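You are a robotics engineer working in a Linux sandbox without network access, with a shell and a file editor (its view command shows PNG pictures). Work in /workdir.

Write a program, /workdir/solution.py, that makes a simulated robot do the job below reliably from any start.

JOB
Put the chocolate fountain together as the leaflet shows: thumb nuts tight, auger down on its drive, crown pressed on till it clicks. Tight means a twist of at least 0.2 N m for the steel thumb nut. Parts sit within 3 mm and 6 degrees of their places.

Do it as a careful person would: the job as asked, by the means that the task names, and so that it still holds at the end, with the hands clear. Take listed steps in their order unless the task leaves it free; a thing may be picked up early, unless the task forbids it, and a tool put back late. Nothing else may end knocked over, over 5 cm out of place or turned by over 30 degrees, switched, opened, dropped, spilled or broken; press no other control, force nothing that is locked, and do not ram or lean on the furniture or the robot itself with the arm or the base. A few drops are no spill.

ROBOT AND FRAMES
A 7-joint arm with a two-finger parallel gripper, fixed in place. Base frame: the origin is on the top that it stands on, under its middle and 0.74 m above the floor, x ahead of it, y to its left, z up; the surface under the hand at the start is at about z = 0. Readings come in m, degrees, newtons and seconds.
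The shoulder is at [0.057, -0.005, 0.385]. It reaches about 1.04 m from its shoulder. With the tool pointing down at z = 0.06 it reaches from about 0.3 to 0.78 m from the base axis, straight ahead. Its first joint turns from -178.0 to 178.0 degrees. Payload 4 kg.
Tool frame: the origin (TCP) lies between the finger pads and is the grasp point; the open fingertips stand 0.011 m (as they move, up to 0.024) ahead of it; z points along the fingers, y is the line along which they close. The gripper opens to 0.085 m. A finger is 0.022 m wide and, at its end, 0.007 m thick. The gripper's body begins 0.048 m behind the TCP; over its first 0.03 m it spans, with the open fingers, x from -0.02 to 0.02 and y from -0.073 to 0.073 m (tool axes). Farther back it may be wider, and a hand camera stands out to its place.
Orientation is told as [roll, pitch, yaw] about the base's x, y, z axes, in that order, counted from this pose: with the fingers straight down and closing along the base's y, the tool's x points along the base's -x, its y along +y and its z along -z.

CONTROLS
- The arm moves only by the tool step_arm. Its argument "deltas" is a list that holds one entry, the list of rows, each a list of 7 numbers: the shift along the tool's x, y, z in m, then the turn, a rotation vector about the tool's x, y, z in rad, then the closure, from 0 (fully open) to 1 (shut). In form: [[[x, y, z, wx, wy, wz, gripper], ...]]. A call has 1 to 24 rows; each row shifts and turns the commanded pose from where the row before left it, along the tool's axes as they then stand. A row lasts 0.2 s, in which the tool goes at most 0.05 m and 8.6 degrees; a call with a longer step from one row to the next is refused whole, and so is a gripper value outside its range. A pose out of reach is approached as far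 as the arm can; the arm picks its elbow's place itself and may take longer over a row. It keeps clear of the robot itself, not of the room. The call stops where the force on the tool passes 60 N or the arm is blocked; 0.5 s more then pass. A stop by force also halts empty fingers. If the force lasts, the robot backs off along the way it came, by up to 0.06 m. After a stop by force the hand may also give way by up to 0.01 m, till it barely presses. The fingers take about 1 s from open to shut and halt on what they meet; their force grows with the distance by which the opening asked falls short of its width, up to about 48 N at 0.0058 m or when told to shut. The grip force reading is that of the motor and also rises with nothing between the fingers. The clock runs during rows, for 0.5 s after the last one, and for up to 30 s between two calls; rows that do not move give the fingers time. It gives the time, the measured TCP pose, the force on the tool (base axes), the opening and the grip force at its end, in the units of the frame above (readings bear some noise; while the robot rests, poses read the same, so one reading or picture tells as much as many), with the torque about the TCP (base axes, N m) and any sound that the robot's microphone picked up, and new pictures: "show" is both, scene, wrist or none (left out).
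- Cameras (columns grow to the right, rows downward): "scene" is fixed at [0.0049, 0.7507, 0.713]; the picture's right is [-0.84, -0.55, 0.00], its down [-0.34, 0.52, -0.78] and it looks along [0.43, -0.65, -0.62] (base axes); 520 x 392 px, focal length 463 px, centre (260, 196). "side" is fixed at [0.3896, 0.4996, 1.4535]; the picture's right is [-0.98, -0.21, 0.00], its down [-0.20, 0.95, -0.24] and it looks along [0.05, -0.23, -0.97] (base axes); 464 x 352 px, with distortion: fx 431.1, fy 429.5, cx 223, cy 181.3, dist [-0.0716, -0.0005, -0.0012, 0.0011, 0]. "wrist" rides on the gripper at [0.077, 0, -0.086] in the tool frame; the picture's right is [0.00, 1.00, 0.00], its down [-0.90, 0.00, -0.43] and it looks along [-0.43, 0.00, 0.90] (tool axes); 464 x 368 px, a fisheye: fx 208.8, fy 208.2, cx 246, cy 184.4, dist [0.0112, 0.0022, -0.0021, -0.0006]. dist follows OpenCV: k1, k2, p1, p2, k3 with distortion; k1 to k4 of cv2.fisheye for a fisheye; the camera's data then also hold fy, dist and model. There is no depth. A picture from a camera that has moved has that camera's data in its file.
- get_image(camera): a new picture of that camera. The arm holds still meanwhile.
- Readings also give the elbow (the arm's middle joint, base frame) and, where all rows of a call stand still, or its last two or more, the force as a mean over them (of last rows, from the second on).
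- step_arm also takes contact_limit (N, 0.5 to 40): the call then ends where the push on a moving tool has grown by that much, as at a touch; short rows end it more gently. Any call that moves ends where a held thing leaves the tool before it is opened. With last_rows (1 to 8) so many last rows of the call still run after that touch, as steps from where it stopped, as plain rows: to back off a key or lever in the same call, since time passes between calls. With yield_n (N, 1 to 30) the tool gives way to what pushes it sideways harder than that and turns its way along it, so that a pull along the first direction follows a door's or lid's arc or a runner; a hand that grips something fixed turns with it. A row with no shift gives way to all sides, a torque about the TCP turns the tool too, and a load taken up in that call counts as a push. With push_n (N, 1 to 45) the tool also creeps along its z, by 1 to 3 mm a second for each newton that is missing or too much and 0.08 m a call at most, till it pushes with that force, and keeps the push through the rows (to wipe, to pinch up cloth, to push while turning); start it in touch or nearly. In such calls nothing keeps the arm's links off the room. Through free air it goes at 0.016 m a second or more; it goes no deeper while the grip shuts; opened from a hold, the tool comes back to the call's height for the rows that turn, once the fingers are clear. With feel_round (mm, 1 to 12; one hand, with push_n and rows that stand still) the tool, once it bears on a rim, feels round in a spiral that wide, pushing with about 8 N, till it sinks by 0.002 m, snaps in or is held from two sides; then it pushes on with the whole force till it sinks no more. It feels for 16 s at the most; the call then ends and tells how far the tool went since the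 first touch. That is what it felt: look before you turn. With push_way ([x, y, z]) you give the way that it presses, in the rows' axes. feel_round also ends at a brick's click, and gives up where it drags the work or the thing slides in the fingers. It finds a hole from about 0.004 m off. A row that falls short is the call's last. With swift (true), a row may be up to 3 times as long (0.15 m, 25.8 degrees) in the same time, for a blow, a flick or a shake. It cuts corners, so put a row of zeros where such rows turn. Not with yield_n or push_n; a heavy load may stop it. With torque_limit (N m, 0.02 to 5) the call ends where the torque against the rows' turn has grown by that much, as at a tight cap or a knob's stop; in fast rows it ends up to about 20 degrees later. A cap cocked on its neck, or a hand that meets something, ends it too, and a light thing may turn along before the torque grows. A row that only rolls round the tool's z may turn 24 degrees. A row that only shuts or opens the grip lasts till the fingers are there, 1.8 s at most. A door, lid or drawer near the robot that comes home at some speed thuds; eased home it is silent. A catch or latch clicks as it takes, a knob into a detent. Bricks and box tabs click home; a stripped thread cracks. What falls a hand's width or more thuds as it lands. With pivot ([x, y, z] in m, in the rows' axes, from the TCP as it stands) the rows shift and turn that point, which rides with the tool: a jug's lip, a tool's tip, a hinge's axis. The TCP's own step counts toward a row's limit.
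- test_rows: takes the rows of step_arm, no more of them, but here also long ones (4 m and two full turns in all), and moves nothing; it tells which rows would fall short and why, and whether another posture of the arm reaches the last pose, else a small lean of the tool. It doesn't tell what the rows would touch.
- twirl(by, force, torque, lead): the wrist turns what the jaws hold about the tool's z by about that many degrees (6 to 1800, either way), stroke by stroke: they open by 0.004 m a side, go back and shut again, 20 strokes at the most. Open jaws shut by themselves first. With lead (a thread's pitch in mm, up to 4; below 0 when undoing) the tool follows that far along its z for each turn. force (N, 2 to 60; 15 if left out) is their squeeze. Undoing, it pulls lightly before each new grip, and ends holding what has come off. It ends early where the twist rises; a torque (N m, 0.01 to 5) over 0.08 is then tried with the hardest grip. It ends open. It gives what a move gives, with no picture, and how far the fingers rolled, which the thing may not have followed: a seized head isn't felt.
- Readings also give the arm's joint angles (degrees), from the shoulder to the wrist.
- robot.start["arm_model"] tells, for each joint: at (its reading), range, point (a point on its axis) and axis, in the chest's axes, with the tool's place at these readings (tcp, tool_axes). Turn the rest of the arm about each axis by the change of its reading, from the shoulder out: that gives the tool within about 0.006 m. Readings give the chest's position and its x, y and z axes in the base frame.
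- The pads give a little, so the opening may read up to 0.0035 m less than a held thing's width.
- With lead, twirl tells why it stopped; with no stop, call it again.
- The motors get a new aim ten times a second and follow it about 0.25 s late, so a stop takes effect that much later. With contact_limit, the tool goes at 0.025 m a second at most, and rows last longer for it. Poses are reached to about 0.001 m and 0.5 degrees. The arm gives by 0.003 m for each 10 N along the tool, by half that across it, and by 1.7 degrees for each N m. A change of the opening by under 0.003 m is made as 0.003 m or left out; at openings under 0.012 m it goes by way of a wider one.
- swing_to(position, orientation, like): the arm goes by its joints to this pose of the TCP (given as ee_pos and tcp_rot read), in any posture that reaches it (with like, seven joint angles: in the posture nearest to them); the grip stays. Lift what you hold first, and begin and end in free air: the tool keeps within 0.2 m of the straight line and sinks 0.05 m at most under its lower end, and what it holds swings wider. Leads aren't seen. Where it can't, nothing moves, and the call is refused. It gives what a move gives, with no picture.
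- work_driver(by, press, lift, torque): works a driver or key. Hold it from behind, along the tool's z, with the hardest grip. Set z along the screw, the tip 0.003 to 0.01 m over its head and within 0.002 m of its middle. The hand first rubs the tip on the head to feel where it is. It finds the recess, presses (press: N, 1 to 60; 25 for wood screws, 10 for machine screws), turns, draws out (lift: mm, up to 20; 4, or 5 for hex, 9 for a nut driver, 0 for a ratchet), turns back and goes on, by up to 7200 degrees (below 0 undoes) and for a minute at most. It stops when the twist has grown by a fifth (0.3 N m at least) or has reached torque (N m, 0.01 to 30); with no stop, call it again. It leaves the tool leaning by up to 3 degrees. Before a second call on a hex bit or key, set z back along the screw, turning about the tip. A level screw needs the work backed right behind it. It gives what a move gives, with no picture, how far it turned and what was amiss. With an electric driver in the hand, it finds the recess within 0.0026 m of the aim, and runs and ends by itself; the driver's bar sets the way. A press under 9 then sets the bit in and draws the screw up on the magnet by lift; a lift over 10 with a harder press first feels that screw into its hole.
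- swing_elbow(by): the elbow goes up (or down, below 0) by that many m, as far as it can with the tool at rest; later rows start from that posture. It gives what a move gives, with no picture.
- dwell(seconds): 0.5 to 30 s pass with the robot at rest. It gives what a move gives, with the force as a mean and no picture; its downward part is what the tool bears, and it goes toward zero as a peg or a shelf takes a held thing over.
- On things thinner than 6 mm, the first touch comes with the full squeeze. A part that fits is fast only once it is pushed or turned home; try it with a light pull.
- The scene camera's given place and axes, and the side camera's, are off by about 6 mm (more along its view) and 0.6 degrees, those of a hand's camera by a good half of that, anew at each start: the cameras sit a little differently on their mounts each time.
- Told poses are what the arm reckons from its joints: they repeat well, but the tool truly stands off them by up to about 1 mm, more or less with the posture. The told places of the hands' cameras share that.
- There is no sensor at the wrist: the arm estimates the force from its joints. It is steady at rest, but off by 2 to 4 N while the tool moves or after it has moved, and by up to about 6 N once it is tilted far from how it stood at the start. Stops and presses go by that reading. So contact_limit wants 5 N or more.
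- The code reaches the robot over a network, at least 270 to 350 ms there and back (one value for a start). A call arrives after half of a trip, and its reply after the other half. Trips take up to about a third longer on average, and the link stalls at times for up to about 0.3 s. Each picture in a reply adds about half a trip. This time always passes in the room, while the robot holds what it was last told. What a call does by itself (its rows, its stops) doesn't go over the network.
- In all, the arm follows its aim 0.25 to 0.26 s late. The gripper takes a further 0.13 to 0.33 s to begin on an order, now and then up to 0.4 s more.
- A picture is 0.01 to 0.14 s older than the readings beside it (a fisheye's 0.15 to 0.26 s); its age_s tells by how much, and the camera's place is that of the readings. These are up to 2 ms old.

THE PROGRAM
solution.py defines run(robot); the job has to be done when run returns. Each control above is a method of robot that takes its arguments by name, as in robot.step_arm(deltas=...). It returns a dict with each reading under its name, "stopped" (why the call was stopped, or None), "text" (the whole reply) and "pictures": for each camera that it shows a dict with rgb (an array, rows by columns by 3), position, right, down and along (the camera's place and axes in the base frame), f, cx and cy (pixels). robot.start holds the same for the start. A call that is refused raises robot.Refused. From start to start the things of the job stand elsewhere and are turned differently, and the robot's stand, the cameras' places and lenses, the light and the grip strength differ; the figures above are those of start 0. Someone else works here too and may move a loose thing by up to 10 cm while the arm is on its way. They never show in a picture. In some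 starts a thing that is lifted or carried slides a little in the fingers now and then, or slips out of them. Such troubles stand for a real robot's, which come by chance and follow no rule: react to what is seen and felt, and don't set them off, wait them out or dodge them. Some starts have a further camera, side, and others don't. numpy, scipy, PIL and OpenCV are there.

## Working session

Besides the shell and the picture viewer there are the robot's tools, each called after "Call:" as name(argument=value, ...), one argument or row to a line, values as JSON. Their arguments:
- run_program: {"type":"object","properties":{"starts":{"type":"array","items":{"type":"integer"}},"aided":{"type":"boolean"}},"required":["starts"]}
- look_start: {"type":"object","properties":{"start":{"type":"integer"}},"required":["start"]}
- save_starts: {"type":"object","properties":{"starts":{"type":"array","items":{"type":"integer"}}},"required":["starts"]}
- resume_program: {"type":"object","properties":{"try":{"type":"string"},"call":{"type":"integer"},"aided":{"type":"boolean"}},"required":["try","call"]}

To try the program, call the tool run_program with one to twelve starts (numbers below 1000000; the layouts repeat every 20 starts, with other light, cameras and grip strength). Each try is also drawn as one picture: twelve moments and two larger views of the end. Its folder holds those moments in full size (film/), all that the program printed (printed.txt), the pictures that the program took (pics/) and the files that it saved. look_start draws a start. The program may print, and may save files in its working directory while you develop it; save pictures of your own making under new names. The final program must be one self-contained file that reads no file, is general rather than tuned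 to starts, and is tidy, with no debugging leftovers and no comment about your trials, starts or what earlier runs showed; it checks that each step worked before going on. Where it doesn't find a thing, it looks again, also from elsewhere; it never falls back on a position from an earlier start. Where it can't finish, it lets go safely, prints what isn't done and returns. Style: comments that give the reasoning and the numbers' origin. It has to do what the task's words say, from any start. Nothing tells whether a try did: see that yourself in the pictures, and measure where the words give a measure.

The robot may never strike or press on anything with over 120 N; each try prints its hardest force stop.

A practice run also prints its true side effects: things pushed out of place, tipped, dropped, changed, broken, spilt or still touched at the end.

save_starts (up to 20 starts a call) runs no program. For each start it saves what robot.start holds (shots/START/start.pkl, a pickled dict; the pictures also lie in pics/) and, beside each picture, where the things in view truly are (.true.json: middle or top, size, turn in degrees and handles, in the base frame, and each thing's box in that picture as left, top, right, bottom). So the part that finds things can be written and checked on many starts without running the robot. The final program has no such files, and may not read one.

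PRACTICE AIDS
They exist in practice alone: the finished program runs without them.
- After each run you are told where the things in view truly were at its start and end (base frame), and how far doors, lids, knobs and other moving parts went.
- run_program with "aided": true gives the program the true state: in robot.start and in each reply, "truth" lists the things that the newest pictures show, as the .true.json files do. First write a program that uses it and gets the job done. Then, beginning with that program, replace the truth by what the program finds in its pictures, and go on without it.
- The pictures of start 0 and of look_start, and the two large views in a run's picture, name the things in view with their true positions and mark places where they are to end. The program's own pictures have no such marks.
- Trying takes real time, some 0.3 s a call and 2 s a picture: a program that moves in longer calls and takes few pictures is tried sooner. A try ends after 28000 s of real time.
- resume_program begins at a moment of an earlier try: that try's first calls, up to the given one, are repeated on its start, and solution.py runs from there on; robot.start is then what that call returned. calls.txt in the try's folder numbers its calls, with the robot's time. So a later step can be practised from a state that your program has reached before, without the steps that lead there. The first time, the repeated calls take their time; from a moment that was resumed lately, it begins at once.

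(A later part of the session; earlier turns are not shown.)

```bash
cd /workdir && cat src/d_view.py src/e_parts.py
```

```text
# ---------------------------------------------------------------------------- pictures

def blurred(image, sigma):
    return cv2.GaussianBlur(image, (0, 0), sigma)


def sample(image, uv):
    """The image's values at a two-dimensional array of pixel places."""
    return cv2.remap(image, uv.astype(np.float32), None, cv2.INTER_LINEAR)


def edge_tensor(image, sigma, reach, floor):
    """Per pixel the products of the slopes (xx, xy, yy), summed over the colours.

    They are scaled by the strongest edge within `reach` pixels, so that a faint edge on dull
    steel counts nearly as much as a glint.  `floor` is the slope of the picture's grain.
    """
    smooth = blurred(image, sigma)
    gx, gy = (cv2.Sobel(smooth, cv2.CV_32F, *order, scale=1 / 8) for order in ((1, 0), (0, 1)))
    tensor = np.dstack([(a * b).mean(axis=2) for a, b in ((gx, gx), (gx, gy), (gy, gy))])
    strongest = cv2.dilate(tensor[..., 0] + tensor[..., 2], np.ones((2 * reach + 1,) * 2))
    return tensor / (blurred(strongest, reach / 2) + floor ** 2)[..., None]


class View:
    """A picture of the hand camera, and where it was taken from."""

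    def __init__(self, picture, p, axes, opening, mount):
        self.rgb = picture['rgb'].astype(np.float32)
        self.told = (np.array(picture['position']),
                     np.array([picture[name] for name in ('right', 'down', 'along')]))
        self.focal = np.array([picture['f'], picture['fy']])
        self.centre = np.array([picture['cx'], picture['cy']])
        self.lens = [*picture['dist'][::-1], 1]
        self.hand = placed(hand_balls(opening), p, axes)
        self.hand = self.hand[(self.hand[:, :3] - p) @ axes[:, 2] > -0.085]
        self.tensors = {}
        self.set_mount(mount)

    def set_mount(self, mount):
        """mount: how the camera's true place and turn differ from the told ones, in its axes."""
        position, basis = self.told
        self.origin, self.basis = position + mount[:3] @ basis, rot_of(mount[3:]).T @ basis

    def pixels(self, points):
        own = (points - self.origin) @ self.basis.T
        off = np.hypot(own[..., 0], own[..., 1]) + 1e-12
        angle = np.arctan2(off, own[..., 2])
        scale = angle * np.polyval(self.lens, angle * angle) / off
        return own[..., :2] * scale[..., None] * self.focal + self.centre

    def sights(self, uv):
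        """The lines of sight through pixels."""
        flat = (uv - self.centre) / self.focal
        bent = np.linalg.norm(flat, axis=-1, keepdims=True) + 1e-12
        angle = bent / np.polyval(self.lens, bent * bent)
        angle = bent / np.polyval(self.lens, angle * angle)
        return np.concatenate([flat / bent * np.sin(angle), np.cos(angle)], -1) @ self.basis

    @cached_property
    def in_lens(self):
        """1 inside the fisheye's image circle, which ends 63 degrees off its axis."""
        mask = np.zeros(self.rgb.shape[:2], np.float32)
        cv2.circle(mask, tuple(map(int, self.centre)), int(1.1 * self.focal[0]), 1, -1)
        mask[:2], mask[-2:], mask[:, :2], mask[:, -2:] = 0, 0, 0, 0
        return mask

    @cached_property
    def open_view(self):
        """1 where the picture shows the room and not the hand."""
        mask = self.in_lens.copy()
        for ball, uv in zip(self.hand, self.pixels(self.hand[:, :3])):
            size = self.focal[0] * (ball[3] + 0.002) / np.linalg.norm(ball[:3] - self.origin)
            cv2.circle(mask, tuple(map(int, uv)), int(size) + 1, 0, -1)
        return mask

    def edges(self, blur):
        """The edge tensor at twice the picture's size, so that it can be read between pixels.

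        With a blur (pixels) it serves a search in steps, and the hand's own edges are left out.
        """
        if blur not in self.tensors:
            large = cv2.resize(self.rgb, None, fx=2, fy=2, interpolation=cv2.INTER_CUBIC)
            tensor = edge_tensor(large, 1.4 if blur else 1.0, 3, 1.5)
            if blur:
                room = cv2.resize(self.open_view, None, fx=2, fy=2)
                tensor = blurred(tensor * room[..., None], 2 * blur)
            self.tensors[blur] = tensor
        return self.tensors[blur]

    def shows(self, points):
        """For each point whether it is in the picture and not behind the hand."""
        sight = points - self.origin
        far = np.linalg.norm(sight, axis=1, keepdims=True)
        offsets = self.hand[:, :3] - self.origin
        along = np.minimum(sight / far @ offsets.T, far)
        miss = (offsets ** 2).sum(axis=1) - 2 * along * (sight / far @ offsets.T) + along ** 2
        hidden = (miss < (self.hand[:, 3] + 0.0005) ** 2).any(axis=1)
        return (sample(self.in_lens, self.pixels(points)[None])[0] > 0.9) & ~hidden

    def hues(self, grid):
        """The shares of red, green and blue at a two-dimensional array of points."""
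        rgb = sample(self.rgb, self.pixels(grid)) + 10      # so that black comes out grey
        return rgb / rgb.sum(axis=-1, keepdims=True)

    def edge_match(self, points, tangents, blur=0):
        """0 to 1 for each point of a drawn edge: how well the picture has an edge along it."""
        uv = self.pixels(points)
        way = self.pixels(points + 1e-4 * tangents) - uv
        x, y = way[..., 0], way[..., 1]
        t = sample(self.edges(blur), 2 * uv + 0.5)
        across = (t[..., 0] * y * y - 2 * t[..., 1] * x * y + t[..., 2] * x * x) / (x * x + y * y)
        # An edge that crosses the drawn one speaks against it.
        return np.maximum(2 * across - t[..., 0] - t[..., 2], -0.1)


# ---------------------------------------------------------------------------- fitting shapes

Pose = namedtuple('Pose', 'foot axes score')


def circle(radius, z, x=0.0):
    """A level circle as rows (point, tangent)."""
    a = np.linspace(0, 2 * np.pi, int(np.clip(2600 * radius, 20, 90)), endpoint=False)
    c, s = np.cos(a), np.sin(a)
    return np.c_[x + radius * c, radius * s, z + 0 * a, -s, c, 0 * a]


def line(a, b):
    way = np.subtract(b, a)
    count = min(int(np.linalg.norm(way) / 0.002) + 2, 24)
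    return np.c_[np.linspace(a, b, count), np.tile(way / np.linalg.norm(way), (count, 1))]


class Shape:
    """The edges that a thing shows, about the middle of its foot.  Sizes are given in mm.

    circles: (radius, z) or (radius, z, x).  rods, of which the two flanks show: (radius, bottom,
    top, x).  body, which hides edges and is in the arm's way: rings (inner, outer, bottom, top).
    """

    def __init__(self, circles, body=(), rods=(), lines=()):
        self.body, self.rods = np.array(body) / 1000, np.array(rods) / 1000
        self.edges = np.vstack([circle(*np.divide(c, 1000)) for c in circles]
                               + [line(*ends) for ends in np.array(lines) / 1000])
        self.radius = max([ring[1] for ring in self.body], default=0)

    def wire(self, eye):
        """The edges in sight from a point of the thing's own frame."""
        wire = [self.edges]
        for radius, bottom, top, x in self.rods:
            to_eye = eye - [x, 0, 0]
            off = np.degrees(np.arccos(radius / max(np.hypot(*to_eye[:2]), radius)))
            for side in (off, -off) if off else ():
                flank = [x, 0, 0] + radius * heading(bearing(to_eye) + side)
                wire.append(line(at(flank, bottom), at(flank, top)))
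        wire = np.vstack(wire)
        sight = eye - wire[:, :3]
        sight /= np.linalg.norm(sight, axis=1, keepdims=True)
        way = wire[:, None, :3] + np.geomspace(0.001, 0.2, 40)[:, None] * sight[:, None]
        rho, z = np.hypot(way[..., 0], way[..., 1]), way[..., 2]
        hidden = np.zeros(rho.shape, bool)
        for inner, outer, bottom, top in self.body:
            hidden |= (rho > inner + 1e-4) & (rho < outer - 1e-4) & (z > bottom) & (z < top)
        hidden[0] = False       # never none at all
        return wire[~hidden.any(axis=1)]


def fit(views, shape, foot, axes, spread):
    """The pose near the given one that lays a shape's edges best on those in the pictures.

    spread: how far off it may be, along its own x, y, z in mm and about them in degrees.
    The score runs from 0 to 1; it is lowered where little of the thing is in sight.
    """
    wires = [shape.wire((view.origin - foot) @ axes) for view in views]
    seen = [wire[view.shows(foot + wire[:, :3] @ axes.T)] for view, wire in zip(views, wires)]
    if not any(map(len, seen)):
        return Pose(foot, axes, 0.0)
    count = max(sum(map(len, seen)), 0.6 * max(map(len, wires)))
    spread = np.r_[np.divide(spread[:3], 1000), np.radians(spread[3:])]
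    middle = np.vstack(seen)[:, :3].mean(axis=0) * UP      # turns about it shift the edges least

    def poses(changes):
        turned = axes @ rot_of(changes[:, 3:])
        return foot + (changes[:, :3] + middle) @ axes.T - turned @ middle, turned

    def scores(changes):
        feet, turned = poses(changes)
        turned = turned.transpose(0, 2, 1)
        return sum(view.edge_match(feet[:, None] + own[:, :3] @ turned, own[:, 3:] @ turned).sum(1)
                   for view, own in zip(views, seen) if len(own)) / count

    # A cloud of poses is drawn together round its best ones; unlike a descent it gets past the
    # side peaks that the reflections in the steel make.
    rng = np.random.default_rng(0)
    cloud = rng.normal(size=(900, 6))
    for shrink in 0.3 * 0.68 ** np.arange(10):
        value = scores(cloud * spread) - 0.004 * (cloud[:, spread > 0] ** 2).sum(axis=1)
        best = cloud[np.argsort(-value)[:16]]
        parent, other, one, two = rng.integers(16, size=(4, 240))
        cloud = np.vstack([best, best[np.minimum(parent, other)] + 0.4 * (best[one] - best[two])
                           + shrink * rng.normal(size=(240, 6))])
    feet, turned = poses(best[:1] * spread)
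    return Pose(feet[0], turned[0], float(scores(best[:1] * spread)[0]))


def rough_scores(views, shape, feet, axes=UPRIGHT):
    """Scores of a shape at many places close to each other; what is out of sight counts 0."""
    total = np.zeros(len(feet))
    for view in views:
        wire = shape.wire((view.origin - feet.mean(axis=0)) @ axes)
        wire = wire[::len(wire) // 70 + 1]
        total += view.edge_match(feet[:, None] + wire[:, :3] @ axes.T, wire[:, 3:] @ axes.T,
                                 blur=0.6).mean(axis=1)
    return total


def search(views, shape, centre, reach, floor):
    """Likely places for the foot of a round, upright shape, the best first.

    floor gives for level places the height at which it would stand, or nan where it cannot be.
    """
    step = 0.007 * min(np.linalg.norm(view.origin - centre) for view in views)    # 1.5 pixels
    ticks = np.arange(-reach, reach, step)
    grid = np.dstack(np.meshgrid(centre[0] + ticks, centre[1] + ticks, 0.0, indexing='ij'))
    grid[..., 2] = floor(grid[..., :2])
    scores = np.zeros(grid.shape[:2])
    for i, j in itertools.product(range(0, len(ticks), 24), repeat=2):
        tile, free = scores[i:i + 24, j:j + 24], np.isfinite(grid[i:i + 24, j:j + 24, 2])
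        if free.any():
            tile[free] = rough_scores(views, shape, grid[i:i + 24, j:j + 24][free])
    peaks = (scores == maximum_filter(scores, 7)) & (scores > 0.4 * scores.max())
    return grid[peaks][np.argsort(-scores[peaks])]


def best_turn(views, shape, foot):
    """The axes at which a shape that is the same after half a turn fits best."""
    return max((rot_z(yaw) for yaw in range(0, 180, 2)),
               key=lambda axes: rough_scores(views, shape, foot[None], axes)[0])


def green_board(view):
    """Middle, axes and half sizes of the green board that the small parts lie on, or None."""
    ticks = np.arange(-0.7, 0.7, 0.004)
    grid = np.dstack(np.meshgrid(view.origin[0] + ticks, view.origin[1] + ticks, BOARD_TOP))
    # Green makes up 0.38 of the board's colour, and no more than 0.34 of anything near it.
    green = (view.hues(grid)[..., 1] > 0.358) & (sample(view.open_view, view.pixels(grid)) > 0.9)
    green = cv2.morphologyEx(green.astype(np.uint8), cv2.MORPH_OPEN, np.ones((3, 3)))
    count, labels, stats, _ = cv2.connectedComponentsWithStats(green)
    if count < 2 or stats[1:, cv2.CC_STAT_AREA].max() * 0.004 ** 2 < 0.03:
        return None
    inside = grid[labels == 1 + stats[1:, cv2.CC_STAT_AREA].argmax()]
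    middle, sizes, yaw = cv2.minAreaRect(inside[:, :2].astype(np.float32))
    return at(middle, BOARD_TOP), rot_z(yaw), np.array(sizes) / 2


def printed_points(first, second):
    """Places of the corners of print and the like, from two pictures taken a few cm apart."""
    greys = [cv2.cvtColor(v.rgb, cv2.COLOR_RGB2GRAY).astype(np.uint8) for v in (first, second)]
    room = cv2.erode(first.open_view, np.ones((13, 13))).astype(np.uint8)
    here = cv2.goodFeaturesToTrack(greys[0], 1500, 0.004, 4, mask=room)
    there = cv2.calcOpticalFlowPyrLK(*greys, here, None, winSize=(13, 13))[0]
    back = cv2.calcOpticalFlowPyrLK(*greys[::-1], there, None, winSize=(13, 13))[0]
    same = np.linalg.norm(back - here, axis=2)[:, 0] < 0.5
    a, b = first.sights(here[same, 0]), second.sights(there[same, 0])
    across = np.cross(a, b)
    far = ((np.cross(second.origin - first.origin, b) * across).sum(axis=1)
           / ((across ** 2).sum(axis=1) + 1e-12))
    points = first.origin + far[:, None] * a
    return points[np.linalg.norm(second.pixels(points) - there[same, 0], axis=1) < 0.7]


# ---------------------------------------------------------------------------- the fountain

STUD = 52       # mm from the bowl's middle to each stud, and from the column's to each hole


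def tier_shape(rim):
    return Shape([(19.8, 42), (22.4, 42), (19.8, 24.5), (rim - 0.5, 3)],
                 [(19.8, 22.4, 24.5, 42), (20, rim / 2 + 12, 0, 22), (20, rim - 4, 0, 8),
                  (20, rim, 0, 3)])


COLUMN_FOOT = [((a * x0, y0, 3), (a * x1, y1, 3)) for a in (1, -1)
               for x0, y0, x1, y1 in ((24, 12, 64, 12), (24, -12, 64, -12), (66, -10, 66, 10))]
SHAPES = {
    'bowl': Shape([(104, 93.5), (98.8, 92), (89.5, 67)], [(98.8, 104, 0, 92), (0, 100, 0, 60)]),
    'studs': Shape([(r, z, x) for r, z in ((7.5, 72), (3, 93)) for x in (STUD, -STUD)],
                   rods=[(*rod, x) for rod in ((7.5, 60, 72), (3, 74, 93)) for x in (STUD, -STUD)]),
    'seal': Shape([(12.8, 8), (6.5, 7.5), (12.8, 0), (6.5, 0)], [(6.5, 12.8, 0, 7.5)]),
    'column': Shape([(17.3, 170), (19, 170), (4, 3, STUD), (4, 3, -STUD)],
                    [(17.3, 19, 0, 170), (0, 23, 42, 47)], [(19, 55, 165, 0)], COLUMN_FOOT),
    'tube': Shape([(17.3, 170), (19, 170)], [(17.3, 19, 0, 170)], [(19, 55, 165, 0)]),
    'nut': Shape([(13.2, 15), (4.4, 15)], [(4.4, 13.2, 0, 15)]),
    'auger': Shape([(6, 200), (14.3, 33)], [(0, 13.8, 33, 160), (0, 6, 0, 200)],
                   [(6, 170, 200, 0), (14, 36, 150, 0)]),
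    'tip': Shape([(6, 200)], [(0, 6, 0, 200)], [(6, 178, 200, 0)]),
    'large': tier_shape(70),
    'middle': tier_shape(56),
    'small': tier_shape(43.5),
    'sleeve': Shape([(23, 23), (19.8, 23), (22.8, 0), (19.8, 0)], [(19.8, 22.8, 0, 23)]),
    'crown': Shape([(28.5, 28), (27, 28), (21, 13), (12, 12.5)], [(27, 28.5, 20, 28),
                                                                  (19, 22, 0, 12)]),
}
SMALL_PARTS = ('seal', 'sleeve 1', 'sleeve 2', 'column', 'auger', 'crown', 'nut 1', 'nut 2')
TIERS = ('large', 'middle', 'small')
TRAY_TOP = 0.004
# Scores above which a search takes a thing as found; shiny steel scores lower than dull faces.
SURE = {'bowl': 0.28, 'seal': 0.38, 'column': 0.26, 'nut': 0.42, 'auger': 0.26, 'large': 0.28,
        'middle': 0.28, 'small': 0.26, 'sleeve': 0.32, 'crown': 0.26}


def is_red(views, pose):
    """Whether there is red where the seal's top face would be: red's share is 0.5 there."""
    ring = pose.foot + circle(0.0097, 0.008)[None, :, :3] @ pose.axes.T
    return max(np.median(view.hues(ring)[..., 0]) for view in views) > 0.44
```

```bash
cd /workdir && cat src/f_bench.py src/g_hand.py
```

```text
# ---------------------------------------------------------------------------- finding things

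def kind(name):
    return name.split()[0]


def view_pose(target, distance, side, lean):
    """The hand's pose that has the target in the picture's upper half, clear of the fingers."""
    axes = hand_axes(side, lean)
    sight = axes @ rot_y(-17.5) @ UP        # 8 degrees above the camera's axis
    return target - distance * sight - axes @ CAMERA_IN_HAND, axes


class Bench:
    """Where the things are, as far as the hand camera has told."""

    def __init__(self, arm):
        self.arm, self.room = arm, arm.room
        self.mount = np.zeros(6)
        self.things = {}
        self.board = None
        self.high_views = []

    def look(self):
        arm = self.arm
        picture = arm.robot.get_image(camera='wrist')['pictures']['wrist']
        return View(picture, arm.p, arm.axes, min(arm.gap, WIDEST), self.mount)

    def look_at(self, target, distance, turn=0, lean=-10, aside=0.0):
        """A picture of a place, as near to the wanted viewpoint as the arm gets.

        turn: where the camera is to be, counted from the robot's side of the target.
        aside: how far the target is to lie off the picture's middle.
        """
        options, hand = [], self.arm.balls()
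        for more, swerve, tip in itertools.product((0, 0.04, 0.1, 0.18), (0, 20, -20, 45, -45, 90),
                                                   (0, -12, 12, -25, 25)):
            side = bearing(-target) + turn + swerve
            pose = view_pose(target + aside * heading(side + 90), distance + more, side, lean + tip)
            if self.room.clearance(placed(hand, *pose)) > 0.026:
                options.append((1500 * more + 3 * abs(swerve) + 2 * abs(tip), [pose], None))
        self.arm.go_to_best(options)
        return self.look()

    def note(self, name, pose):
        self.things[name] = pose
        x, y, z = pose.foot
        self.room.rings[name] = [(x, y, inner, outer, z + bottom, z + top)
                                 for inner, outer, bottom, top in SHAPES[kind(name)].body]
        if name == 'column':
            self.room.rings[name] += [(*(pose.foot + s * pose.axes[:, 0])[:2], 0, 0.015, z, z + 0.003)
                                      for s in (-0.055, -0.032, 0.032, 0.055)]

    def forget(self, name):
        self.things.pop(name, None)
        self.room.rings.pop(name, None)

    def note_board(self, view):
        self.board = green_board(view) or self.board
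        if self.board:
            middle, axes, half = self.board
            faces = [[*(s * axes[:, i]), s * axes[:, i] @ middle + half[i]]
                     for i in (0, 1) for s in (1, -1)]
            self.room.blocks['board'] = np.array(faces + [[*UP, BOARD_TOP]])

    def on_board(self, xy):
        middle, axes, half = self.board
        return (np.abs((xy[..., :2] - middle[:2]) @ axes[:2, :2]) < half).all(axis=-1)

    def floor(self, name, xy):
        """Height of a part's foot at level places; nan where other things are or it cannot stand."""
        on_board = self.on_board(xy)
        z = np.where(on_board, BOARD_TOP, TRAY_TOP if name in TIERS else 0)
        if name == 'auger':                 # it stands only in its hole in the board
            z = np.where(on_board, 0.004, np.nan)
        for other, pose in self.things.items():
            if other != name:
                room = SHAPES[kind(other)].radius + 0.7 * SHAPES[kind(name)].radius
                z[np.linalg.norm(xy - pose.foot[:2], axis=-1) < room] = np.nan
        return z

    def find(self, name, views, centre, reach):
        """Look for an upright thing round a place and note it; true if it is there."""
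        shape, found = SHAPES[kind(name)], []
        rough = SHAPES['tube'] if name == 'column' else shape
        for foot in search(views, rough, centre, reach, lambda xy: self.floor(name, xy))[:8]:
            if name == 'column':
                pose = fit(views, shape, foot, best_turn(views, shape, foot), (3, 3, 0, 0, 0, 2))
            else:
                pose = fit(views, shape, foot, UPRIGHT, (2, 2, 0, 0, 0, 0))
            if pose.score > SURE[kind(name)] and is_red(views, pose) == (name == 'seal'):
                found.append(pose)
        if found:
            self.note(name, max(found, key=lambda pose: pose.score))
        return bool(found)

    def calibrate(self, views, names, spread):
        """Find the camera's true place on the hand from small round parts seen from many sides."""
        sightings = []
        marks = np.array([self.things[name].foot + 0.012 * UP for name in names])
        for view, (index, name) in itertools.product(views, enumerate(names)):
            pose = fit([view], SHAPES[kind(name)], self.things[name].foot, UPRIGHT,
                       (spread, spread, 0, 0, 0, 0))
            if pose.score > SURE[kind(name)]:
                sightings.append((view, index, view.pixels(pose.foot + 0.012 * UP)))

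        def misses(x):
            for view in views:
                view.set_mount(x[:6])
            moved = marks + np.c_[x[6:].reshape(-1, 2), np.zeros(len(marks))]
            pixels = np.ravel([view.pixels(moved[index]) - uv for view, index, uv in sightings])
            # Sightings scatter by 0.25 pixels; the mount is told to be good to 4 mm, 0.35 degrees.
            return np.r_[pixels / 0.25, x[:3] / 0.004, x[3:6] / np.radians(0.35), x[6:] / 0.05]

        start = np.r_[self.mount, np.zeros(2 * len(marks))]
        x = least_squares(misses, start, loss='soft_l1', x_scale=0.001).x
        misses(x)
        self.mount = x[:6]
        for name, shift in zip(names, x[6:].reshape(-1, 2)):
            self.note(name, self.things[name]._replace(foot=self.things[name].foot + at(shift, 0)))

    def note_leaflet(self, points):
        """Mark whatever stands high and is none of the fountain's parts: that is the leaflet."""
        points = points[(points[:, 2] > 0.04) & (points[:, 2] < 0.32) & ~self.on_board(points)
                        & (np.hypot(points[:, 0], points[:, 1]) > 0.22)]
        for name, pose in self.things.items():
            off = np.linalg.norm(points[:, :2] - pose.foot[:2], axis=1)
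            points = points[off > SHAPES[kind(name)].radius + 0.04]
        company = (np.linalg.norm(points[:, None] - points, axis=2) < 0.04).sum(axis=1)
        posts = {tuple(p[:2] // 0.03): p for p in sorted(points[company > 4], key=lambda p: p[2])}
        self.room.rings['leaflet'] = [(x, y, 0, 0.03, 0, z + 0.02) for x, y, z in posts.values()]

    def survey(self):
        """Find everything from above, where the hand cannot meet anything."""
        arm = self.arm
        self.room.blocks['unknown'] = np.array([[*UP, 0.27]])       # the leaflet is the tallest
        arm.shift(max(0.42 - arm.p[2], 0.01) * UP)
        # The stand may face the table or look along it to the right: either way, half left is free.
        views = []
        for direction in (45, 20, 70):
            views.append(self.look_at(0.5 * heading(direction), 0.6, lean=-5))
            self.note_board(views[-1])
            if self.board and self.find('bowl', views[-1:], self.board[0], 0.6):
                break
        else:
            raise Trouble('the base and the board of parts are not in sight')
        views.append(self.look_at(self.board[0], 0.42))
        self.note_board(views[-1])
        middle, bowl = self.board[0], self.things['bowl'].foot
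        marks = [name for name in ('seal', 'sleeve 1', 'sleeve 2')
                 if self.find(name, views[-1:], middle, 0.22)]
        views.append(self.look_at(middle, 0.42, turn=-100))
        # The tiers and the leaflet lie beyond the base: two pairs of pictures look that way.
        back, beyond = heading(bearing(middle - bowl)), []
        for ahead, lean in ((0.2, 0), (0.45, 20)):
            target = bowl - ahead * back
            beyond.append(self.look_at(target, 0.62, wrap(bearing(back) - bearing(-target)), lean))
            arm.shift(0.035 * back)
            beyond.append(self.look())
        self.calibrate(views + beyond[:2], marks, 4)
        for name in SMALL_PARTS:
            if name not in self.things:
                self.find(name, views[-2:], middle, 0.22)
        for name in TIERS:
            self.find(name, beyond[::2], bowl - 0.3 * back, 0.33)
        self.note_leaflet(np.vstack([printed_points(*beyond[:2]), printed_points(*beyond[2:])]))
        self.high_views = views
        for name in SMALL_PARTS + TIERS:
            if name not in self.things:
                self.find_again(name, bowl - 0.3 * back if name in TIERS else middle)
        del self.room.blocks['unknown']

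    def look_closely(self):
        """Calibrate the camera from near by."""
        names = [name for name in self.things if kind(name) in ('seal', 'sleeve', 'nut')]
        middle = np.mean([self.things[name].foot for name in names], axis=0) + 0.012 * UP
        # Opposite sides tell the camera's sideways offset; shifts tell its distance and roll.
        views = [self.look_at(middle, 0.21, turn, lean, aside) for turn, lean, aside in
                 ((-80, 10, 0.09), (-80, 10, -0.09), (80, -15, -0.09), (80, -15, 0.09))]
        self.calibrate(self.high_views + views, names, 2)

    def measure_base(self, bare):
        """Measure the base from opposite sides, so that errors of the camera's mount cancel.

        Its turn shows by the studs while it is bare, and later by the column's foot.
        """
        for _ in range(2):
            old = self.things['bowl']
            views = [self.look_at(at(old.foot, 0.075), 0.2 if bare else 0.3, turn, -17)
                     for turn in (70, -70)]
            bowl = fit(views, SHAPES['bowl'], old.foot, UPRIGHT, (4, 4, 0, 0, 0, 0))
            if bowl.score > SURE['bowl']:
                break
            self.find_again('bowl', old.foot)
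        else:
            raise Trouble('the base cannot be measured')
        shape, foot = SHAPES['studs' if bare else 'column'], at(bowl.foot, 0 if bare else 0.072)
        axes = fit(views, shape, foot, best_turn(views, shape, foot), (0.3, 0.3, 0, 0, 0, 2)).axes
        # The studs keep their order.
        turn = wrap(bearing(axes[:, 0]) - bearing(old.axes[:, 0]), 180)
        DBG('base moved',fm(1000*(bowl.foot-old.foot)[:2]),'turn %.1f'%turn,'%.2f'%bowl.score)
        self.note('bowl', bowl._replace(axes=rot_z(turn) @ old.axes))

    def still_there(self, name, view):
        """Measure a standing part afresh in a close picture; false if it is not where it was."""
        old = self.things[name]
        pose = fit([view], SHAPES[kind(name)], old.foot, old.axes,
                   (3, 3, 0, 0, 0, 2 * (name == 'column')))
        if pose.score < 0.8 * SURE[kind(name)]:
            return False
        self.note(name, pose)
        return True

    def find_again(self, name, near):
        """Look for a part round a place, then farther off, each time from two sides."""
        self.forget(name)
        for distance, reach, turns in ((0.33, 0.14, (0, 70)), (0.45, 0.3, (-70, 30))):
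            views = [self.look_at(at(near, 0.02), distance, turn) for turn in turns]
            if self.find(name, views, near, reach):
                return
        raise Trouble(f'the {kind(name)} is not to be found')


# ---------------------------------------------------------------------------- handling parts

# width: as the jaws read it.  hold: height of the grip above the part's foot.  depth: how far
# ahead of the TCP that point lies.  leans: of the hand, the preferred one first.  mouth: height
# in the part of the hole that has to find its mate.  play: half of what that hole forgives.
Grip = namedtuple('Grip', 'width hold depth leans mouth play')
GRIPS = {
    'seal': Grip(0.026, 0.0065, 0.0205, (0, 8, -8), 0, 0.002),
    'column': Grip(0.038, 0.152, 0.008, (15, 22, 8, 30), 0, 0.0008),
    'nut': Grip(0.026, 0.011, 0.018, (20, 26, 32, 38, 44), 0, 0.001),
    'auger': Grip(0.012, 0.19, 0.016, (0, 10, -10, 18, -18), 0, 0.002),
    # What goes down the column is held from the side, so that the palm passes the auger's tip.
    'large': Grip(0.045, 0.040, 0.011, (-62, -66, -58), 0.0245, 0.0012),
    'middle': Grip(0.045, 0.040, 0.011, (-54, -58, -50, -62), 0.0245, 0.0012),
    'small': Grip(0.045, 0.040, 0.011, (-42, -35, -50, -58), 0.0245, 0.0012),
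    'sleeve': Grip(0.0455, 0.018, 0.011, (-56, -60, -52, -45, -64), 0, 0.0012),
    'crown': Grip(0.055, 0.022, 0.010, (0, 8, -8, 16), 0, 0.0015),
}
ALL_SIDES = range(0, 360, 15)
# Limits in N for a light touch and for a long slide: the force reading is off by 2 to 4 N while
# the arm moves, and by up to 6 N over a long way.
TOUCH, SLIDE = 7, 12


def grip_pose(grip, foot, side, lean):
    axes = hand_axes(side, lean)
    higher = max(lean - 20, 0) / 6000       # keeps the pads' lower corner at the same height
    return foot + (grip.hold + higher) * UP - grip.depth * axes[:, 2], axes


def raised(pose, by):
    return pose[0] + by * UP, pose[1]


def body_balls(name):
    """A part as balls about its foot."""
    rods = []
    for inner, outer, bottom, top in SHAPES[kind(name)].body:
        radius = min((outer - inner) / 2 + 0.002, 0.012)
        inset = min(radius, (top - bottom) / 2)
        rods += [beads(at((outer - radius) * heading(a), bottom + inset),
                       at((outer - radius) * heading(a), top - inset), max(radius, 0.005))
                 for a in range(0, 360, 45)]
    if name == 'column':
        rods.append(beads((-0.058, 0, 0.006), (0.058, 0, 0.006), 0.012))
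    return np.vstack(rods)


class Hand:
    """Takes a part, keeps track of how it sits in the fingers, and sets it down."""

    def __init__(self, bench):
        self.bench, self.arm, self.room = bench, bench.arm, bench.room
        self.name = None
        self.part = None        # its Pose in the tool frame
        self.source = None      # where it stood, and the hand's pose there
        self.lean = 0

    def options(self, name, foot, lean, sides, lift, opening, skip=()):
        """The ways to come down on a part, or with it, that keep the hand clear of the rest."""
        hand, found = hand_balls(opening), []
        ground = 'board' if self.bench.on_board(foot) else 'table'
        for side in sides:
            pose = grip_pose(GRIPS[kind(name)], foot, side, lean)
            gap = min(self.room.clearance(placed(hand, *raised(pose, h)), (name, ground, *skip))
                      for h in np.linspace(0, lift, 4))
            if gap > 0.003:
                found.append((3000 * max(0, 0.012 - gap), [raised(pose, lift), pose], lean))
        return found

    def plan(self, name, places):
        """The grip that suits both where the part stands and places(lean), where it is to go."""
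        grip, pose, plans = GRIPS[kind(name)], self.bench.things[name], []
        across = bearing(pose.axes[:, 1])
        sides = (across, across + 180) if name == 'column' else ALL_SIDES
        for rank, lean in enumerate(grip.leans):
            if plans and min(cost for cost, _ in plans) < 12 * rank + 60:
                break
            pick = self.arm.choose(self.options(name, pose.foot, lean, sides, 0.06,
                                                min(grip.width + 0.024, WIDEST)))
            place = pick and self.arm.choose(places(lean), pick[1][0])
            if place:
                plans.append((pick[0] + place[0] + 12 * rank, pick))
        if not plans:
            raise Trouble('no grip for it is within reach')
        return min(plans, key=lambda plan: plan[0])[1]

    def come_to(self, name, places):
        """Bring the open jaws round a part; false if it has left its place."""
        arm, bench, grip = self.arm, self.bench, GRIPS[kind(name)]
        _, qs, (above, _), self.lean = self.plan(name, places)
        arm.jaws(min(grip.width + 0.024, WIDEST))
        arm.travel(above, qs[0])
        if not bench.still_there(name, bench.look()):
            return False
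        pose = bench.things[name]
        side = bearing(np.cross(UP, above[1][:, 1]))
        if name == 'column':
            side += wrap(bearing(pose.axes[:, 1]) - side, 180)
        goal = grip_pose(grip, pose.foot, side, self.lean)
        self.source = (pose.foot, goal)
        arm.move(raised(goal, 0.04))
        if arm.move(goal, step=0.005, contact_limit=10) or not bench.still_there(
                name, bench.look()) or apart(bench.things[name].foot, pose.foot) > 0.005:
            arm.move(raised(goal, 0.06))
            return False
        return True

    def take(self, name, places):
        arm, bench, grip = self.arm, self.bench, GRIPS[kind(name)]
        for _ in range(3):
            if self.come_to(name, places):
                break
            print(f'{name}: not where it was, looking again')
            bench.find_again(name, bench.things[name].foot)
        else:
            raise Trouble('could not get the jaws round it')
        arm.jaws(max(grip.width - 0.012, 0))        # far enough under its width for full force
        if abs(arm.gap - grip.width) > 0.004:
            raise Trouble(f'the jaws closed to {1000 * arm.gap:.0f} mm')
        # The jaws have centred it.  It still stands, so one picture tells its place exactly.
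        pose = bench.things[name]
        foot = pose.foot - arm.axes[:, 1] * (arm.axes[:, 1] @ (pose.foot - arm.p))
        level = rot_z(bearing(arm.axes[:, 1]))
        level = level @ rot_z(wrap(bearing(pose.axes[:, 0]) - bearing(level[:, 0]), 180)
                              * (name == 'column'))
        bench.forget(name)
        self.name = name
        self.hold(fit([bench.look()], SHAPES[kind(name)], foot, level,
                      (0.5, 0.7, 0, 0, 0, 1.0 * (name == 'column'))))
        arm.shift(0.06 * UP, step=0.015)

    def hold(self, pose):
        arm = self.arm
        self.part = Pose((pose.foot - arm.p) @ arm.axes, arm.axes.T @ pose.axes, pose.score)
        arm.load = placed(body_balls(self.name), self.part.foot, self.part.axes)

    def held_pose(self):
        arm = self.arm
        return Pose(arm.p + arm.axes @ self.part.foot, arm.axes @ self.part.axes, self.part.score)

    def holds(self):
        return bool(self.name) and abs(self.arm.gap - GRIPS[kind(self.name)].width) < 0.006

    def check_hold(self, view):
        """See whether the part has slid in the fingers, and note how it sits now."""
        name, old, grip = self.name, self.held_pose(), GRIPS[kind(self.name)]
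        if not self.holds():
            raise Lost('the jaws are empty')
        # Its own x runs from pad to pad: it can sink, and pivot about that line.  One picture
        # tells distance poorly, so a shift along the line of sight is read as sinking.
        pivot, spin = {'auger': (0.5, 0), 'column': (1.5, 2)}.get(name, (2, 0))
        new = fit([view], SHAPES[kind(name)], old.foot, old.axes, (0.5, 0.3, 3, pivot, 0.2, spin))
        if new.score < 0.7 * old.score:
            wide = fit([view], SHAPES[kind(name)], old.foot, old.axes, (0.7, 3, 6, 7, 0.5, spin))
            new = wide if wide.score > new.score + 0.05 else new
        holes = np.array([[side * STUD / 1000 * (name == 'column'), 0, grip.mouth]
                          for side in (1, -1)])
        shifts = new.foot - old.foot + holes @ (new.axes - old.axes).T
        tilt = np.degrees(np.linalg.norm(np.cross(old.axes[:, 2], new.axes[:, 2])))
        DBG('hold',name,fm(1000*shifts.mean(0)@old.axes),'%.1f'%(1000*np.hypot(*shifts.T[:2]).max()),'tilt %.1f'%tilt,'s %.2f/%.2f'%(new.score,old.score))
        if new.score > 0.2 and (np.hypot(*shifts.T[:2]).max() > grip.play
                                or abs(shifts[0, 2]) > 0.003 or tilt > 5):
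            self.hold(new._replace(score=old.score))

    def pose_for(self, foot, yaw=None):
        """The hand's nearest pose that has the part upright with its foot at a place."""
        axes = self.arm.aim[1]
        axes = rot_of(np.cross(axes @ self.part.axes[:, 2], UP)) @ axes
        if yaw is not None:
            axes = rot_z(wrap(yaw - bearing(axes @ self.part.axes[:, 0]), 180)) @ axes
        return foot - axes @ self.part.foot, axes

    def sink(self, place, z, step, limit, yaw=None):
        """Lower the part toward a height till it meets something; the height that it got to."""
        self.arm.move(self.pose_for(at(place, z), yaw), step=step, contact_limit=limit)
        return self.held_pose().foot[2]

    def enter(self, place, rim, past, yaw):
        """Start the part on its mate; where it is stopped, try round about.  Returns where.

        rim: height of its foot when it meets its mate.  past: a height that shows it is on.
        """
        play = GRIPS[kind(self.name)].play
        offsets = [np.zeros(3)] + [2 * play * ring * heading(a + 30 * ring) for ring in (1, 2)
                                   for a in (0, 180, 60, 240, 120, 300)]
        for offset in offsets:
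            self.sink(place + offset, rim + 0.008, 0.005, SLIDE, yaw)
            self.check_hold(self.bench.look())
            self.sink(place + offset, rim + 0.006, 0.005, SLIDE, yaw)
            stop = self.sink(place + offset, past - 0.004, 0.002, TOUCH, yaw)
            DBG('enter',self.name,fm(1000*offset[:2]),'stop %.1f'%(1000*stop),fm(self.arm.force))
            if stop < past:
                return place + offset
            self.arm.shift(max(rim + 0.006 - stop, 0.004) * UP, step=0.004)
        raise Trouble('it does not go onto its place')

    def set_down(self, place, early=0.004):
        """Lower the part till it bears on its place, which may be up to `early` higher."""
        stop = self.held_pose().foot[2]
        for _ in range(4):          # rubbing on the way down can end a move as a touch does
            if stop > place[2] + early + 0.006:
                stop = self.sink(place, place[2] + early + 0.003, 0.005, SLIDE)
        for _ in range(3):
            stop = self.sink(place, place[2] - 0.010, 0.002, TOUCH)
            DBG('down',self.name,'stop %.1f'%(1000*(stop-place[2])),fm(self.arm.force))
            if stop < place[2] + early:
                break
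        if not place[2] - 0.008 < stop < place[2] + early + 0.004:
            raise Trouble('it does not come to rest at the right height')

    def let_go(self):
        """Open the jaws; the part is noted where they leave it."""
        arm, name, pose = self.arm, self.name, self.held_pose()
        self.name, arm.load = None, None
        arm.jaws(min(GRIPS[kind(name)].width + 0.016, WIDEST))
        self.bench.note(name, pose._replace(axes=rot_z(bearing(pose.axes[:, 0]))))

    def withdraw(self):
        arm = self.arm
        back = arm.aim[0] - 0.03 * arm.aim[1][:, 2]
        arm.move((back, arm.aim[1]), (back + 0.03 * UP, arm.aim[1]), step=0.015)

    def put_back(self):
        """Return the held part to where it was taken."""
        foot, pose = self.source
        self.arm.go_to_best([(0, [raised(pose, 0.06), pose], None)])
        self.check_hold(self.bench.look())
        self.set_down(foot, 0.018)
        self.let_go()
```

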